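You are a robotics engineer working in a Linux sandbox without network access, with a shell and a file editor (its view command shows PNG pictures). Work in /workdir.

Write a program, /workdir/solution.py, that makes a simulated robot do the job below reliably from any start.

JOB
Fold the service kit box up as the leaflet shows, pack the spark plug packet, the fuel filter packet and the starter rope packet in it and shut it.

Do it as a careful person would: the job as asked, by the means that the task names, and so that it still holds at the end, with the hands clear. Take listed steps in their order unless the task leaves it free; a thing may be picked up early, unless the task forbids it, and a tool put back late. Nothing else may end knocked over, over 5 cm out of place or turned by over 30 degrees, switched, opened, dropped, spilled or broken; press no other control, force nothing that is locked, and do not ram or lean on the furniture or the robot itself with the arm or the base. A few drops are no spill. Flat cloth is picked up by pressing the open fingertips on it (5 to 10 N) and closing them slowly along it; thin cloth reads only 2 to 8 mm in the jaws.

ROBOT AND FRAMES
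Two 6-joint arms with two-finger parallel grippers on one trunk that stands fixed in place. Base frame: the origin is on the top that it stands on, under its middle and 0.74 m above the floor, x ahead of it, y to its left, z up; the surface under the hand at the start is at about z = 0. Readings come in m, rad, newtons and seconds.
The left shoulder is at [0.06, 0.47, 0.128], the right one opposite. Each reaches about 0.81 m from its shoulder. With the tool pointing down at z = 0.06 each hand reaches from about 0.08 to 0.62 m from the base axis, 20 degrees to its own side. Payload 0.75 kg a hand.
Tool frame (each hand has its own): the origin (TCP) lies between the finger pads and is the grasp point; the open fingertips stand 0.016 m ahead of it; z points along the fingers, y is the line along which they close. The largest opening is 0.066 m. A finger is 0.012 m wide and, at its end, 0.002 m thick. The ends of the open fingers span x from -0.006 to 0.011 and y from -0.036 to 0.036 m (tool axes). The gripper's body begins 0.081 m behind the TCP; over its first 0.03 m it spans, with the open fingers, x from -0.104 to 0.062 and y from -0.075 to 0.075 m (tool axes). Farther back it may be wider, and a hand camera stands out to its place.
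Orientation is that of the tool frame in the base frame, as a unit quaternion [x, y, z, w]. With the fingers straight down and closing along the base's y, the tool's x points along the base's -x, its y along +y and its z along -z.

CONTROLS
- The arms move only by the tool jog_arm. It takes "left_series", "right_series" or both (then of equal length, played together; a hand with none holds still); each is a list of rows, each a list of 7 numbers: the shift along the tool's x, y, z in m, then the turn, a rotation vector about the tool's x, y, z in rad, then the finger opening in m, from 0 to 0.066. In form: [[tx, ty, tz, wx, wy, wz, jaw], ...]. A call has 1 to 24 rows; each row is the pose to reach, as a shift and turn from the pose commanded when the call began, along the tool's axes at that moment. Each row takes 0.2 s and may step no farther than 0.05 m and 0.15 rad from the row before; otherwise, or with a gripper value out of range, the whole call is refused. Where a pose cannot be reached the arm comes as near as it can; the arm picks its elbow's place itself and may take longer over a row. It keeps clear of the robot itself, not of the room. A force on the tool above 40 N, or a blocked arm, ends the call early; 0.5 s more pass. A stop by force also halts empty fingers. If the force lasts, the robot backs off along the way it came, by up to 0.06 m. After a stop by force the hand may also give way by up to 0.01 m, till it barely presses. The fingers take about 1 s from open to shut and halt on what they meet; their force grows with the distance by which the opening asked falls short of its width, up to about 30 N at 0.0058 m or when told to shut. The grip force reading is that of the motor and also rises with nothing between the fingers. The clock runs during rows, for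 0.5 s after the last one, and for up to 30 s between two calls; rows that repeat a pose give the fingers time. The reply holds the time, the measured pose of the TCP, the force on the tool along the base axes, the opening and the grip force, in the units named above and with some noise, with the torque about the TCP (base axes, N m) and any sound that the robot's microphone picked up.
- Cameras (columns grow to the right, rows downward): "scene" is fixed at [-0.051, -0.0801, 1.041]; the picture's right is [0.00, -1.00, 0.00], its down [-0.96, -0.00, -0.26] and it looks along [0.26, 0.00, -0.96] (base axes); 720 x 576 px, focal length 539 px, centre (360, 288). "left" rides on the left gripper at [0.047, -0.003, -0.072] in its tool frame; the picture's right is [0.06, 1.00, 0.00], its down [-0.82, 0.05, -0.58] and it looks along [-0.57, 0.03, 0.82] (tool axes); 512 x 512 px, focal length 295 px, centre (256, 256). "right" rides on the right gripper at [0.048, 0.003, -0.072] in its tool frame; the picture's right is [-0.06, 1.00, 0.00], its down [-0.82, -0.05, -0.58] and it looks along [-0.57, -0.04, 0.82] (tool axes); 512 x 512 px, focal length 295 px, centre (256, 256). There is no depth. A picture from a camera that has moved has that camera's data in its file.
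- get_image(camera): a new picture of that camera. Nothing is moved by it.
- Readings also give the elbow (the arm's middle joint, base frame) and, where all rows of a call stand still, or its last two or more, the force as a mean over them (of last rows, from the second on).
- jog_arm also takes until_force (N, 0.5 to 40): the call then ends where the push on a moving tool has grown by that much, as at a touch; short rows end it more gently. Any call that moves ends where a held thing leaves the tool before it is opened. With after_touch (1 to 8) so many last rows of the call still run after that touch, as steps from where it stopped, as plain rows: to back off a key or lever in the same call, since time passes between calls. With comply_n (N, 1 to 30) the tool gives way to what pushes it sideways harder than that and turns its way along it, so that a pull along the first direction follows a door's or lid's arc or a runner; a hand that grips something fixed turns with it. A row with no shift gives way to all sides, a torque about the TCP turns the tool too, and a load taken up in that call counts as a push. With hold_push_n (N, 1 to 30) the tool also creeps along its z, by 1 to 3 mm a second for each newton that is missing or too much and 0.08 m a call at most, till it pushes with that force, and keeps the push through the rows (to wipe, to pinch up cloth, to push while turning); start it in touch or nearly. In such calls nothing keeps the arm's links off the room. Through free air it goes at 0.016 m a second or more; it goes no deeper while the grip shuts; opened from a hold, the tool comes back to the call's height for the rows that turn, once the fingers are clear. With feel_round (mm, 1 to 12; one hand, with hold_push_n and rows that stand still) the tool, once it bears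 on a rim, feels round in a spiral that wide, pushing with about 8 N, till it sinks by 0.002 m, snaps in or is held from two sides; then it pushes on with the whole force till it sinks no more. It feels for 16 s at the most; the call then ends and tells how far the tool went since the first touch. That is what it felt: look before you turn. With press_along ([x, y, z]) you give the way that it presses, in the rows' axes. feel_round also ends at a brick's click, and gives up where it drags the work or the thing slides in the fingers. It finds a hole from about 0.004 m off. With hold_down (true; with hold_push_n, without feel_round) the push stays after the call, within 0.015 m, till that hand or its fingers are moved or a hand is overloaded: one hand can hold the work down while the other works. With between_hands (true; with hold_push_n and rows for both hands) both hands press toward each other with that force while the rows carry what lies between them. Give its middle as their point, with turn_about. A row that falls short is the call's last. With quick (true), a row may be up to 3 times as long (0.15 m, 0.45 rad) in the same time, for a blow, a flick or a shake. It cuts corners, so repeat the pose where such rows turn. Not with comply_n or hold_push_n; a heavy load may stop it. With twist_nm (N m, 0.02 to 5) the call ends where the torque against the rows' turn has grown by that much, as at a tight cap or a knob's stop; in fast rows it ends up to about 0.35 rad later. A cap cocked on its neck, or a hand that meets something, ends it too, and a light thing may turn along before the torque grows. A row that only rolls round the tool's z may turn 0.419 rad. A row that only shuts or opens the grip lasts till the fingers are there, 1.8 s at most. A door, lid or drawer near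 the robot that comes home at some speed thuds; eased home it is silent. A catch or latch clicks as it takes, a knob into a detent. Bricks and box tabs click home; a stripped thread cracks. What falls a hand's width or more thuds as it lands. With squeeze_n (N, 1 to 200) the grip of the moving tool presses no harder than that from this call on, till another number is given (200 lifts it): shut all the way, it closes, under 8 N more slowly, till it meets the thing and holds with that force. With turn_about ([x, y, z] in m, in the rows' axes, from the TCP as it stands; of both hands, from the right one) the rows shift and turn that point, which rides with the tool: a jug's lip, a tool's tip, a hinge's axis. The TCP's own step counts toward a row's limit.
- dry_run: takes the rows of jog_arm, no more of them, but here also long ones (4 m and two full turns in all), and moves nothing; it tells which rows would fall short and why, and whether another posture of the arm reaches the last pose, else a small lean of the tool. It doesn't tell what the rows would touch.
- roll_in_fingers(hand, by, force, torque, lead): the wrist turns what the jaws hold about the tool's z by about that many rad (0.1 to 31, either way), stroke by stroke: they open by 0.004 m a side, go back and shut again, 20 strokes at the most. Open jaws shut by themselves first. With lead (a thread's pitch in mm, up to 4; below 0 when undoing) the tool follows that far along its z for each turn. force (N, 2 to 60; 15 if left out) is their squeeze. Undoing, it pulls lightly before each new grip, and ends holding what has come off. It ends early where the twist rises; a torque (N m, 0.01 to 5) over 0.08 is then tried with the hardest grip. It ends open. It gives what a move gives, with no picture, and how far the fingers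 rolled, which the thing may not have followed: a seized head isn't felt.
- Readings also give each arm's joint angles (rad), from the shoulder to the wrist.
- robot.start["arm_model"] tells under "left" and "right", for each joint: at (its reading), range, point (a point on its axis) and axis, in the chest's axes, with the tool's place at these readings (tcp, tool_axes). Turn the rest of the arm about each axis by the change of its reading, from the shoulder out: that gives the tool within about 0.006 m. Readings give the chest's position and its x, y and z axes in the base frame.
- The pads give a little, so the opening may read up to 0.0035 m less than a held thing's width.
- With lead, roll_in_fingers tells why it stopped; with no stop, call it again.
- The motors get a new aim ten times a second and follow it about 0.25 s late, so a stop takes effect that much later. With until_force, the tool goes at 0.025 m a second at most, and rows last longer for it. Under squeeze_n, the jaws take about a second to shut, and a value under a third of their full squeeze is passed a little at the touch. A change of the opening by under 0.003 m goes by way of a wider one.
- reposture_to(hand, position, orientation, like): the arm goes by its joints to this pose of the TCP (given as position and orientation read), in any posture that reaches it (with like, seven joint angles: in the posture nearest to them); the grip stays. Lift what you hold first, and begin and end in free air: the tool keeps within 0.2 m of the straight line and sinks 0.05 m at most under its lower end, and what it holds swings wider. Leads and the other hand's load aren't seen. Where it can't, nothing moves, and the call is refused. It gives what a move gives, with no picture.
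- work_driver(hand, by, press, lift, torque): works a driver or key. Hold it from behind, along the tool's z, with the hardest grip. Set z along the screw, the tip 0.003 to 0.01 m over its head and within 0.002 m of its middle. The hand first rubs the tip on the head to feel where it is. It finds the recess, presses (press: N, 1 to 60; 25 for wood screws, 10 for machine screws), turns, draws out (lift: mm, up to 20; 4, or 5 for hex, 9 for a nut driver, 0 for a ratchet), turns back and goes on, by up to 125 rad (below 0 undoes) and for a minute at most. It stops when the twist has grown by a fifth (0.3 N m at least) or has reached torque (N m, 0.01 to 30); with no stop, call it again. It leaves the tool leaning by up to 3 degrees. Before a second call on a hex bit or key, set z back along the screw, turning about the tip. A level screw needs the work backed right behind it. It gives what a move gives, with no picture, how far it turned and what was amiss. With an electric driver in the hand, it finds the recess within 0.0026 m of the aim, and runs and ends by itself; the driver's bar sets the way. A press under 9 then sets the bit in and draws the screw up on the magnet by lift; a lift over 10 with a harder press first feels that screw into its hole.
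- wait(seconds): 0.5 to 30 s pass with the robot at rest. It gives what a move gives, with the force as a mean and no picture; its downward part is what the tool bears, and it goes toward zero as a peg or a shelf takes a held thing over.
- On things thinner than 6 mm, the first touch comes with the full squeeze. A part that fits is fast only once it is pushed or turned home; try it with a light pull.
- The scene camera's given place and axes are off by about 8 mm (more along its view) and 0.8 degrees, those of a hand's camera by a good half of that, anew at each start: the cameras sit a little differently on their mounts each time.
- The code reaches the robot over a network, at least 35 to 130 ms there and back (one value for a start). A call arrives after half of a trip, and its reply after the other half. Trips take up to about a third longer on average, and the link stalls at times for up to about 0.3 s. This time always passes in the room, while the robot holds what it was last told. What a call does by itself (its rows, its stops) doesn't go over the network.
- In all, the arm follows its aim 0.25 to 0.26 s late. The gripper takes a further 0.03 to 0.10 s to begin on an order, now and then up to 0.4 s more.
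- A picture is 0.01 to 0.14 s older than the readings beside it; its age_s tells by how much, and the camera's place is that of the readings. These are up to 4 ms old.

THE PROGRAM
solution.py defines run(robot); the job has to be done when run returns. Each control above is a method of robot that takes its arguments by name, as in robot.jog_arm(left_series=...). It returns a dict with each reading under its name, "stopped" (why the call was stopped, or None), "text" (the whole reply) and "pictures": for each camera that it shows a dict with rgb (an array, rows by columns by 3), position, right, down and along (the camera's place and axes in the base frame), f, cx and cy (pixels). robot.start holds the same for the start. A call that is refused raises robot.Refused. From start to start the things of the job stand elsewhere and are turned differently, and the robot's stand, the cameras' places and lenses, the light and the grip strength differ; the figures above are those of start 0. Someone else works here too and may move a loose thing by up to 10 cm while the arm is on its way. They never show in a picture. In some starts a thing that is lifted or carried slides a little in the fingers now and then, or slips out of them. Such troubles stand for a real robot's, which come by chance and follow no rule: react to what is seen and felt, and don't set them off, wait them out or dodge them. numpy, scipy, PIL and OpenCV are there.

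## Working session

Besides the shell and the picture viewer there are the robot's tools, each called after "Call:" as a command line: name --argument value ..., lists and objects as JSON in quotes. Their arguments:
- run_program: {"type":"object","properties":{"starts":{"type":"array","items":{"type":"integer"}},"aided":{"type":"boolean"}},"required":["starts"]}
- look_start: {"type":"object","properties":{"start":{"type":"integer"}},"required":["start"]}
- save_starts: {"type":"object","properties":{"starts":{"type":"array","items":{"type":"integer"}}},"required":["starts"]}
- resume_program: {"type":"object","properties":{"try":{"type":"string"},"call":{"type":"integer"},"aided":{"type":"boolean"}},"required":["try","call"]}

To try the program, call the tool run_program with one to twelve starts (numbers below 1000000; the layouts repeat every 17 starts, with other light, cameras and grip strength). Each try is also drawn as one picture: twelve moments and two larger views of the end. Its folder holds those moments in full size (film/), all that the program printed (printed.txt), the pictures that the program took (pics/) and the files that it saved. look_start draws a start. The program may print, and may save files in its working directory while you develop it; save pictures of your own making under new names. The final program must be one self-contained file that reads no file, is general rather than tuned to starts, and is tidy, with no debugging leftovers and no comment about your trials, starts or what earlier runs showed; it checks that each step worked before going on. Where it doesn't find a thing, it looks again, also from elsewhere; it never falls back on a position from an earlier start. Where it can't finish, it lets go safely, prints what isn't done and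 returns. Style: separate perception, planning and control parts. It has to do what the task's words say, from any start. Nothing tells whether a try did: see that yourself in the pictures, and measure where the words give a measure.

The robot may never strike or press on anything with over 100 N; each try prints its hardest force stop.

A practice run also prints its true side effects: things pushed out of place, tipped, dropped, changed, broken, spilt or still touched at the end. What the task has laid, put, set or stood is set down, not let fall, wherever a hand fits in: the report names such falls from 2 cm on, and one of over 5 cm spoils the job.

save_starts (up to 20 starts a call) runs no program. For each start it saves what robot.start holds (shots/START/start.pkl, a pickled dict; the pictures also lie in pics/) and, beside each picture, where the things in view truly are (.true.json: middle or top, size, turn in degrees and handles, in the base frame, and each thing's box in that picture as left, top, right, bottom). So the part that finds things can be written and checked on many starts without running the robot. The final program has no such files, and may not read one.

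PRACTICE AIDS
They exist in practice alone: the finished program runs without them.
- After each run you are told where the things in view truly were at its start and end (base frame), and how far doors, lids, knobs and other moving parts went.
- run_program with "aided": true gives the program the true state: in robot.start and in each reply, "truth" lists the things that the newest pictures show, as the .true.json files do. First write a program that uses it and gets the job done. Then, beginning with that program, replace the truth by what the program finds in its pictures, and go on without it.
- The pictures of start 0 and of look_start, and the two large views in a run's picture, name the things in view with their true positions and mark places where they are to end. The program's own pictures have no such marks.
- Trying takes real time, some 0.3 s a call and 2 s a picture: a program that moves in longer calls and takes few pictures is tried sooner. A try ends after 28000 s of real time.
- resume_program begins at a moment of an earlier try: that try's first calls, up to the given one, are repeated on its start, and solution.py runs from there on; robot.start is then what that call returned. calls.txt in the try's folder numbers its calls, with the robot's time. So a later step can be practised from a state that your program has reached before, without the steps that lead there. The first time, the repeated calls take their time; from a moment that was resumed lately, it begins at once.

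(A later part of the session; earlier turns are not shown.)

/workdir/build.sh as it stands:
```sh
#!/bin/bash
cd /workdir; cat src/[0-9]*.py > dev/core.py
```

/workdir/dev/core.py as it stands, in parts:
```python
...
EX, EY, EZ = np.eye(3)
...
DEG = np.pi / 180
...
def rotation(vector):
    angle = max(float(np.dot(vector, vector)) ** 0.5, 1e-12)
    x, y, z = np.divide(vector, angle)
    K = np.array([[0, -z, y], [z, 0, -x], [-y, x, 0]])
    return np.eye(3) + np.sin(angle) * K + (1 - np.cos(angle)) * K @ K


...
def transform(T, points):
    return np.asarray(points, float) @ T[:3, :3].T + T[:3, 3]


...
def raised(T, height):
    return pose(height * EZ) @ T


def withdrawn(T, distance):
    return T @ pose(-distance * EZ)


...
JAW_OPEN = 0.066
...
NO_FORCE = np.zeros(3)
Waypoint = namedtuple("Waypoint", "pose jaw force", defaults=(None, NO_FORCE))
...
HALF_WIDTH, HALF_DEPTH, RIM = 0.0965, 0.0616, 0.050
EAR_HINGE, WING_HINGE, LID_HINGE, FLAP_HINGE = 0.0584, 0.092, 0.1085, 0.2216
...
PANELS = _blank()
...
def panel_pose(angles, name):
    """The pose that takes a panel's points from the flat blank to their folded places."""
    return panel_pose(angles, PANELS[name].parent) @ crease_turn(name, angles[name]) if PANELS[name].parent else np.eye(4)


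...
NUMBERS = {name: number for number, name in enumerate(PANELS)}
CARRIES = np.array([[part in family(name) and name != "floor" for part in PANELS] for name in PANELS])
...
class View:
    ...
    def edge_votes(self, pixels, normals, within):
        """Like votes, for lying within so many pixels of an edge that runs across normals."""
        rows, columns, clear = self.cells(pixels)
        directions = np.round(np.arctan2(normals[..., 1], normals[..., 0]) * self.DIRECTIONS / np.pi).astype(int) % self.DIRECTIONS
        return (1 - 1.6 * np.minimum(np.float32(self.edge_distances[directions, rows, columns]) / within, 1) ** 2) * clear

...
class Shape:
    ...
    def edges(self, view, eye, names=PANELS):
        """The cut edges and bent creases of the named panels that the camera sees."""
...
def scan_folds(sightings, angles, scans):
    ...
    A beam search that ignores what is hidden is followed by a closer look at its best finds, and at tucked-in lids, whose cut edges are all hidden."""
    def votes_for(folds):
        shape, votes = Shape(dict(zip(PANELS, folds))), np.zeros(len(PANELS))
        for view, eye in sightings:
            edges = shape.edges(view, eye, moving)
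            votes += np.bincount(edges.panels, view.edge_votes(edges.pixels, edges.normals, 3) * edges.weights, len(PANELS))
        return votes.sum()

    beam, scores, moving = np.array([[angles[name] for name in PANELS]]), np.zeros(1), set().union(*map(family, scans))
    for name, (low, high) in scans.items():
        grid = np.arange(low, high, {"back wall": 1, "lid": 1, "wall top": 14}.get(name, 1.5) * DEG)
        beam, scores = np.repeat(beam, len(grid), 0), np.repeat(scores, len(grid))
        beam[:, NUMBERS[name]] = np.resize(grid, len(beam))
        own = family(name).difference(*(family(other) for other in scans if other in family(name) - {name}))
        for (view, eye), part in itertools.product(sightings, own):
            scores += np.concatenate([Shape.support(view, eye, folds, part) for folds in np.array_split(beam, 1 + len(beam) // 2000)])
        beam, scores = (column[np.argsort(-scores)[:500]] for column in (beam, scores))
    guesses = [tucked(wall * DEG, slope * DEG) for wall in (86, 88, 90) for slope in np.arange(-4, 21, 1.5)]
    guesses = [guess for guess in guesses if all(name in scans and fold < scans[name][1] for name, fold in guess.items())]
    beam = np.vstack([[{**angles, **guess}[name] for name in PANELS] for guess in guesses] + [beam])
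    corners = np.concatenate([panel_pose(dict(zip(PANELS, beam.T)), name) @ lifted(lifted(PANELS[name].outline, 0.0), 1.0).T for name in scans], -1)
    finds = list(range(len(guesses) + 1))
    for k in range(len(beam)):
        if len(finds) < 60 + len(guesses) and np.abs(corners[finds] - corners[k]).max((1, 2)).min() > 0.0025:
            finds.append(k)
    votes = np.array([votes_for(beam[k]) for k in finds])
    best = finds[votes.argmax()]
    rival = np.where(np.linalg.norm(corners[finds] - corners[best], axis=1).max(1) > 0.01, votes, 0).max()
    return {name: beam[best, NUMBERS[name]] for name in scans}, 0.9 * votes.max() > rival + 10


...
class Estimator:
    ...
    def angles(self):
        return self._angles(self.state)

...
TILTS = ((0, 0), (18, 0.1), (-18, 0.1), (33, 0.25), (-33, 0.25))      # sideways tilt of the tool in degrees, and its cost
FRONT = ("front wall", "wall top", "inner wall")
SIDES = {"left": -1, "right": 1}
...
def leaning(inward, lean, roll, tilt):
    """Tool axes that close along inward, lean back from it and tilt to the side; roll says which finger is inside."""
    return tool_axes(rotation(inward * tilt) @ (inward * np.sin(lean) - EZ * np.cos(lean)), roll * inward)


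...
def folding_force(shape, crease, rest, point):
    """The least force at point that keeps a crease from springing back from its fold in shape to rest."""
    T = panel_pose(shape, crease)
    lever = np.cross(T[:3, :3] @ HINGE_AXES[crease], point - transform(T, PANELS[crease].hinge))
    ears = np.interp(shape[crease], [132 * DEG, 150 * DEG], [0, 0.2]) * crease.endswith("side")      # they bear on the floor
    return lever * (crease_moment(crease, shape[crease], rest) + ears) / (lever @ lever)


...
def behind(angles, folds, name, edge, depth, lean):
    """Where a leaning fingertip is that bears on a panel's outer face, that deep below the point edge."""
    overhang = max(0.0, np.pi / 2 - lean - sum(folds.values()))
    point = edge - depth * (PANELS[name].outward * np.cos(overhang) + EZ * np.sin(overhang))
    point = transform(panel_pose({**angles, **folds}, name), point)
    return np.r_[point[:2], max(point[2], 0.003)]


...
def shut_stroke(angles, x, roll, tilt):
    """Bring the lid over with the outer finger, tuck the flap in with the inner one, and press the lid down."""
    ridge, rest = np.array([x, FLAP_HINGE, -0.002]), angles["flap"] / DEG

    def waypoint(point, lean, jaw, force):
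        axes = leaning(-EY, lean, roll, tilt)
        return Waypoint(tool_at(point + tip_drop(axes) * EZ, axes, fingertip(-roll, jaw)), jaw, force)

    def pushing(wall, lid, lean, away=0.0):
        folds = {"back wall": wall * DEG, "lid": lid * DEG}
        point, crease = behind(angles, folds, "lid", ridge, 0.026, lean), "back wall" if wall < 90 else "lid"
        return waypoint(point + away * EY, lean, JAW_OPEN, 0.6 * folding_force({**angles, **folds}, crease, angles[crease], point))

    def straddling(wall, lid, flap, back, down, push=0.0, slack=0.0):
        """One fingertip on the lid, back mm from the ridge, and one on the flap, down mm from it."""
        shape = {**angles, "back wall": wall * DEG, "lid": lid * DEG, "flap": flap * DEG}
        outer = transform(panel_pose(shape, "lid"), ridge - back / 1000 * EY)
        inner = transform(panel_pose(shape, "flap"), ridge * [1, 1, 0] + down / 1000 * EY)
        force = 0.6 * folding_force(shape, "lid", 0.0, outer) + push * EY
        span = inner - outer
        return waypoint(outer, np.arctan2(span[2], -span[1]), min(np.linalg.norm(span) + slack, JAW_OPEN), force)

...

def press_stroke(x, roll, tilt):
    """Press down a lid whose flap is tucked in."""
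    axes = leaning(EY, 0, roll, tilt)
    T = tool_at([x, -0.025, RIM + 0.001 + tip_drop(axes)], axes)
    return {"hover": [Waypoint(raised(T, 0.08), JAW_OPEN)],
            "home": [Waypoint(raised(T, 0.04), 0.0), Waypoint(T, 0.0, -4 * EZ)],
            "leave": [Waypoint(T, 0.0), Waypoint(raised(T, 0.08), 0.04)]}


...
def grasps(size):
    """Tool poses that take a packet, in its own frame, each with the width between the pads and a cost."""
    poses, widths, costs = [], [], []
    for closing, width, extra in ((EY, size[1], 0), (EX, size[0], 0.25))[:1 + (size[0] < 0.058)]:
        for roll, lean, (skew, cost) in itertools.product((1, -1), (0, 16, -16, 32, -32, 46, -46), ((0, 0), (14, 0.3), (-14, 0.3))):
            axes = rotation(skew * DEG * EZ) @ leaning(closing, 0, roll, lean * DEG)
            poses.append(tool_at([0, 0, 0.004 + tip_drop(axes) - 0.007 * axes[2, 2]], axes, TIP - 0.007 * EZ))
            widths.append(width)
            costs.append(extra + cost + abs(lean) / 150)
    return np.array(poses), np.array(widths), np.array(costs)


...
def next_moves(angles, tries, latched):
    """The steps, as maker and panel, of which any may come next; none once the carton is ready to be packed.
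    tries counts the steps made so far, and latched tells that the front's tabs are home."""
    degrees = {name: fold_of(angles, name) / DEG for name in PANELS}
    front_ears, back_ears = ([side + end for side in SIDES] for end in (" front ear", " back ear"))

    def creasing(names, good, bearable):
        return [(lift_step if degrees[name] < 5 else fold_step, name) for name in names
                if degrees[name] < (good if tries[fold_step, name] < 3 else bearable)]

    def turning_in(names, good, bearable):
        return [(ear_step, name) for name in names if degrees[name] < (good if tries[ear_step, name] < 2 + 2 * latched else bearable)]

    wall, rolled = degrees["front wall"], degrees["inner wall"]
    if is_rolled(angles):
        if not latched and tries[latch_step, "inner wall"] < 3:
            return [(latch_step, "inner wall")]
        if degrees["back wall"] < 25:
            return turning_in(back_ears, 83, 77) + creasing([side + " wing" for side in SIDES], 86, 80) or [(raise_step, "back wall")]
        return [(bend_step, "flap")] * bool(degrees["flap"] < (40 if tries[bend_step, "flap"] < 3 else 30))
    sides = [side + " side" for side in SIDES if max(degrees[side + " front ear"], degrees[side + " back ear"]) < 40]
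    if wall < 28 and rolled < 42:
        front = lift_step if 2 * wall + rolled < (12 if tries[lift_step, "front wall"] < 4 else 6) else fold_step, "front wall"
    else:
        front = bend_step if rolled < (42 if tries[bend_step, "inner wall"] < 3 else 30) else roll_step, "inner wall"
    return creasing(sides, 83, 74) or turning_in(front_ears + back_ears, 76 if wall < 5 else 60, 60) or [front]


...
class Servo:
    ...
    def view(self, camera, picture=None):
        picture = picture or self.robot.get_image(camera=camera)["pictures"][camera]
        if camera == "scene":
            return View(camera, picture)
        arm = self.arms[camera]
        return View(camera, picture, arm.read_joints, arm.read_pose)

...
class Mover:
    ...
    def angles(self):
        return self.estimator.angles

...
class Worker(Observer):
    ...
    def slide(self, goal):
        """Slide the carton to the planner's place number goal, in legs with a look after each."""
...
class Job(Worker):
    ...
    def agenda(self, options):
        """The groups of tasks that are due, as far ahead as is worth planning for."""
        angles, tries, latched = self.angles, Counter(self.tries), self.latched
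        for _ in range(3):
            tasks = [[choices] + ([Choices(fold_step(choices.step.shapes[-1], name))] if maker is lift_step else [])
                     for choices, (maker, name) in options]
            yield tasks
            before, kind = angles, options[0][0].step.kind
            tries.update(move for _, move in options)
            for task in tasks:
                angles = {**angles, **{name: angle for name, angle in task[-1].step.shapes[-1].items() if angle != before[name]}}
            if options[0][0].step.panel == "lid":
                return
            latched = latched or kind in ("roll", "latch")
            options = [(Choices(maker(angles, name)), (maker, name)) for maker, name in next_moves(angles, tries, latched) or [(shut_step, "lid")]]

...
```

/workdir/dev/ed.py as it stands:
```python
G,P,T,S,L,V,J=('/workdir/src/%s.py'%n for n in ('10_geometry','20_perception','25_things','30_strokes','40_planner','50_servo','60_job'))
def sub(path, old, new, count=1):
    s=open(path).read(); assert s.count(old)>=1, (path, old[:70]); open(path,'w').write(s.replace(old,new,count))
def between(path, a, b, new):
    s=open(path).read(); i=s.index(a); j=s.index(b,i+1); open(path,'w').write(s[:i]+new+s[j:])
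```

View /workdir/v/m.png

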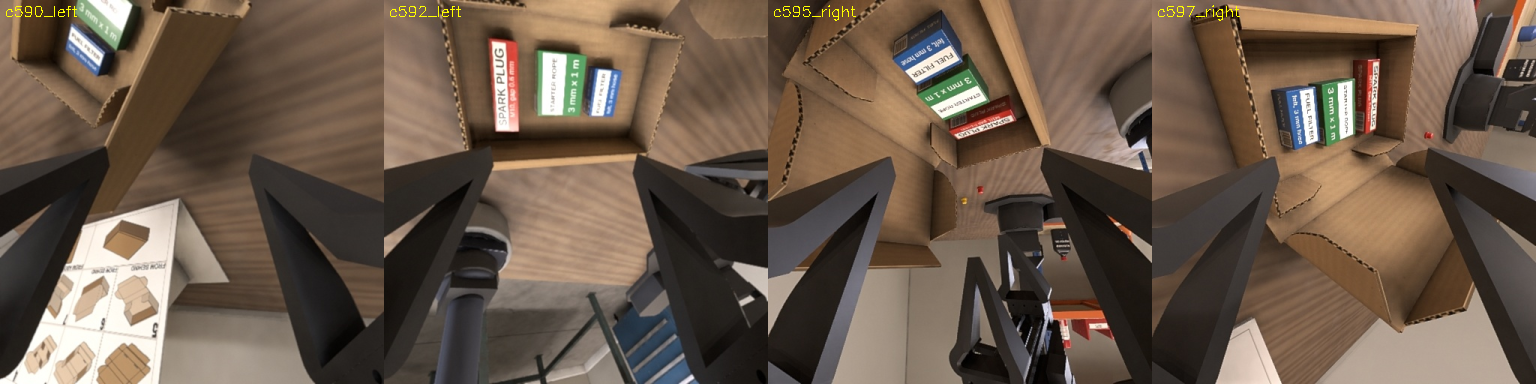

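```bash
cd /workdir && python3 - <<'E'
import sys; sys.path.insert(0,'dev')
from ed import *
sub(S,'''        if not latched and tries[latch_step, "inner wall"] < 3:''','''        if tries[latch_step, "inner wall"] < (1 if latched else 3):''')
sub(J,'''latched = latched or kind in ("roll", "latch")''','''latched = latched or kind == "latch"''')
sub(S,'''behind(angles, folds, "lid", ridge, 0.026, lean)''','''behind(angles, folds, "lid", ridge, back, lean)''')
sub(S,'''    ridge, rest = np.array([x, FLAP_HINGE, -0.002]), angles["flap"] / DEG
''','''    # The outer fingertip keeps its place on the lid, that far back from the ridge: it would drag the carton rather than slide.
    ridge, back, rest = np.array([x, FLAP_HINGE, -0.002]), 0.034, angles["flap"] / DEG
''')
between(S,'    def straddling(','def press_stroke(','''    def straddling(wall, lid, flap, down, slack=0.0):
        """One fingertip on the lid, and one on the flap, down mm from the ridge."""
        shape = {**angles, "back wall": wall * DEG, "lid": lid * DEG, "flap": flap * DEG}
        outer = transform(panel_pose(shape, "lid"), ridge - back * EY)
        inner = transform(panel_pose(shape, "flap"), ridge * [1, 1, 0] + down / 1000 * EY)
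        span, force = inner - outer, 0.6 * folding_force(shape, "lid", 0.0, outer) + 0.3 * (90 - wall) * EY
        return waypoint(outer, np.arctan2(span[2], -span[1]), min(np.linalg.norm(span) + slack, JAW_OPEN), force)

    wall, lid = angles["back wall"] / DEG, min(angles["lid"] / DEG + 6, 45)
    lean = 20 * DEG
    near, down = pushing(wall, angles["lid"] / DEG, lean, 0.022), waypoint(np.array([x, -0.022, RIM + 0.001]), 4 * DEG, 0.05, NO_FORCE)
    return {"hover": [Waypoint(withdrawn(near.pose, 0.09), JAW_OPEN)],
            "reach": [near._replace(force=NO_FORCE)],
            "work": [pushing(a, lid, lean) for a in np.linspace(wall, 91, 7)] + [pushing(91, a, lean) for a in np.linspace(lid, 50, 6)[1:]],
            "tuck": ([straddling(90 - 4 * t, 50 + 10 * t, rest + t * (107 - rest), 29, -0.001 * t) for t in np.linspace(0, 1, 5)]
                     + [straddling(86, 68, 107, 29, -0.001), straddling(86, 74, 105, 27, -0.001), straddling(86.5, 78, 101, 21)]),
            "home": [straddling(87, 81, 97, 15), straddling(88, 84, 90, 7, 0.008), down._replace(force=-4 * EZ)],
            "leave": [down, Waypoint(raised(down.pose, 0.02), JAW_OPEN), Waypoint(raised(down.pose, 0.09), JAW_OPEN)]}


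''')
sub(S,"((0, 0), (14, 0.3), (-14, 0.3))):","SKEWS):")
sub(S,'''FRONT = ("front wall"''','''SKEWS = ((0, 0), (14, 0.3), (-14, 0.3), (28, 0.6), (-28, 0.6))        # the same for the turn of the jaws from square to a packet
FRONT = ("front wall"''')
sub(S,'''            axes = rotation(skew * DEG * EZ) @ leaning(closing, 0, roll, lean * DEG)
''','''            if (width + 0.012 * abs(np.sin(skew * DEG))) / np.cos(skew * DEG) > JAW_OPEN - 0.005:
                continue
            axes = rotation(skew * DEG * EZ) @ leaning(closing, 0, roll, lean * DEG)
''')
sub(P,'''            edges = shape.edges(view, eye, moving)
            votes += np.bincount(edges.panels, view.edge_votes(edges.pixels, edges.normals, 3) * edges.weights, len(PANELS))
        return votes.sum()
''','''            edges = shape.edges(view, eye)
            votes += np.bincount(edges.panels, view.edge_votes(edges.pixels, edges.normals, 3) * edges.weights, len(PANELS))
        return votes
''')
sub(P,'''    beam, scores, moving = np.array([[angles[name] for name in PANELS]]), np.zeros(1), set().union(*map(family, scans))
''','''    beam, scores = np.array([[angles[name] for name in PANELS]]), np.zeros(1)
''')
sub(P,'''    votes = np.array([votes_for(beam[k]) for k in finds])
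''','''    votes, moving = np.array([votes_for(beam[k]) for k in finds]), CARRIES[[NUMBERS[name] for name in scans]].any(0)
    votes = votes.sum(1) - votes[:, ~moving].sum(1).max()      # it counts against a find that it would hide edges that are seen
''')
E
./build.sh; cat dev/ts3.py dev/tc.py
```

```text
# ts3.py run n n .. : redo one measure
from ts2 import *
run=glob.glob('/workdir/runs/%s*'%sys.argv[1])[0]; S=[]; E=None
for n in map(int,sys.argv[2:]):
    view,E1,d=loadw(run+'/w%03d.pkl'%n); E=E or E1; sc=d['scans']; t=time.time()
    r=E.fit_carton(view,sc); S.append((view,E.carton_eye(view,r.state))); folds,clear=scan_folds(S,E.angles,sc); E.expect_folds(folds,.06)
    print(n,'%.2f'%r.share,clear,{k:round(v/DEG) for k,v in folds.items()},'%.1fs'%(time.time()-t))
print(E.confirm([v for v,_ in S],sc),*['%s%.0f(%.0f)+-%.1f'%(SHORT(k),E.angles[k]/DEG,d['truth'][k]['now'],E.doubt(k)/DEG) for k in sc])
from t_plan import *
for n in range(17):
    T=truth(n); R=Room(); R.leaflet=pl(T['box leaflet']); P=Planner(R,Estimator())
    R.packets={k:Packet(pl(T[k+' packet']),PACKETS[k],0) for k in PACKETS if k+' packet' in T}; out=[]
    for k in list(R.packets):
        p=R.packets.pop(k); t=time.time(); r=P.carry(p,Job.PARKING,0.5*np.linalg.norm(Job.PARKING[:,:2,3]-[.33,.44],axis=1),np.zeros((0,4)))
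        out.append('%s %s '%(k[:4],(p.place[:2]*100).round())+('NONE' if r is None else '%s l%.0f w%.0f %s %.1fs'%(r[0][0],np.arccos(-r[1][2,2])/DEG,r[2]*1e3,(r[3][:2,3]*100).round(),time.time()-t)))
        if r: R.packets[k]=p._replace(place=table_place(r[3]))
    print(n,' | '.join(out))
```

```bash
cd /workdir; ls; ls dev; wc -l src/*; cat solution.py
```

```text
build.sh
dev
geo.py
pics
runs
shots
solution.py
src
src_077
start0
v
__pycache__
an.py
ba.pkl
ba.py
bx.py
cal.py
cg.py
core.py
cs.py
d.py
dv.py
ed.py
ex.py
f2.py
fing.py
fr.py
fs.py
h.py
hist.py
kfit.py
kfit2.py
kfit3.py
kfit4.py
kin0.py
kp.py
kp2.py
lg.py
lib0.py
mast.py
mont.py
o.py
old_perception.txt
ov.py
sm.py
t1.py
t_est.py
t_plan.py
t_plan2.py
tc.py
tf.py
tl.py
tl2.py
tp.py
ts.py
ts2.py
ts3.py
ts4.py
tt.py
tt2.py
vv.py
w.py
x.py
x1.py
   438 src/10_geometry.py
   428 src/20_perception.py
   137 src/25_things.py
   446 src/30_strokes.py
   374 src/40_planner.py
   219 src/50_servo.py
   641 src/60_job.py
  2683 total
import sys; sys.path.insert(0,'/workdir/dev')
from d import *
def run(robot): go(robot,[('079_start7',283),('079_start3',304),('079_start1',338)],until=lambda s:s.latched or s.tries[roll_step,'inner wall']>2)
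```

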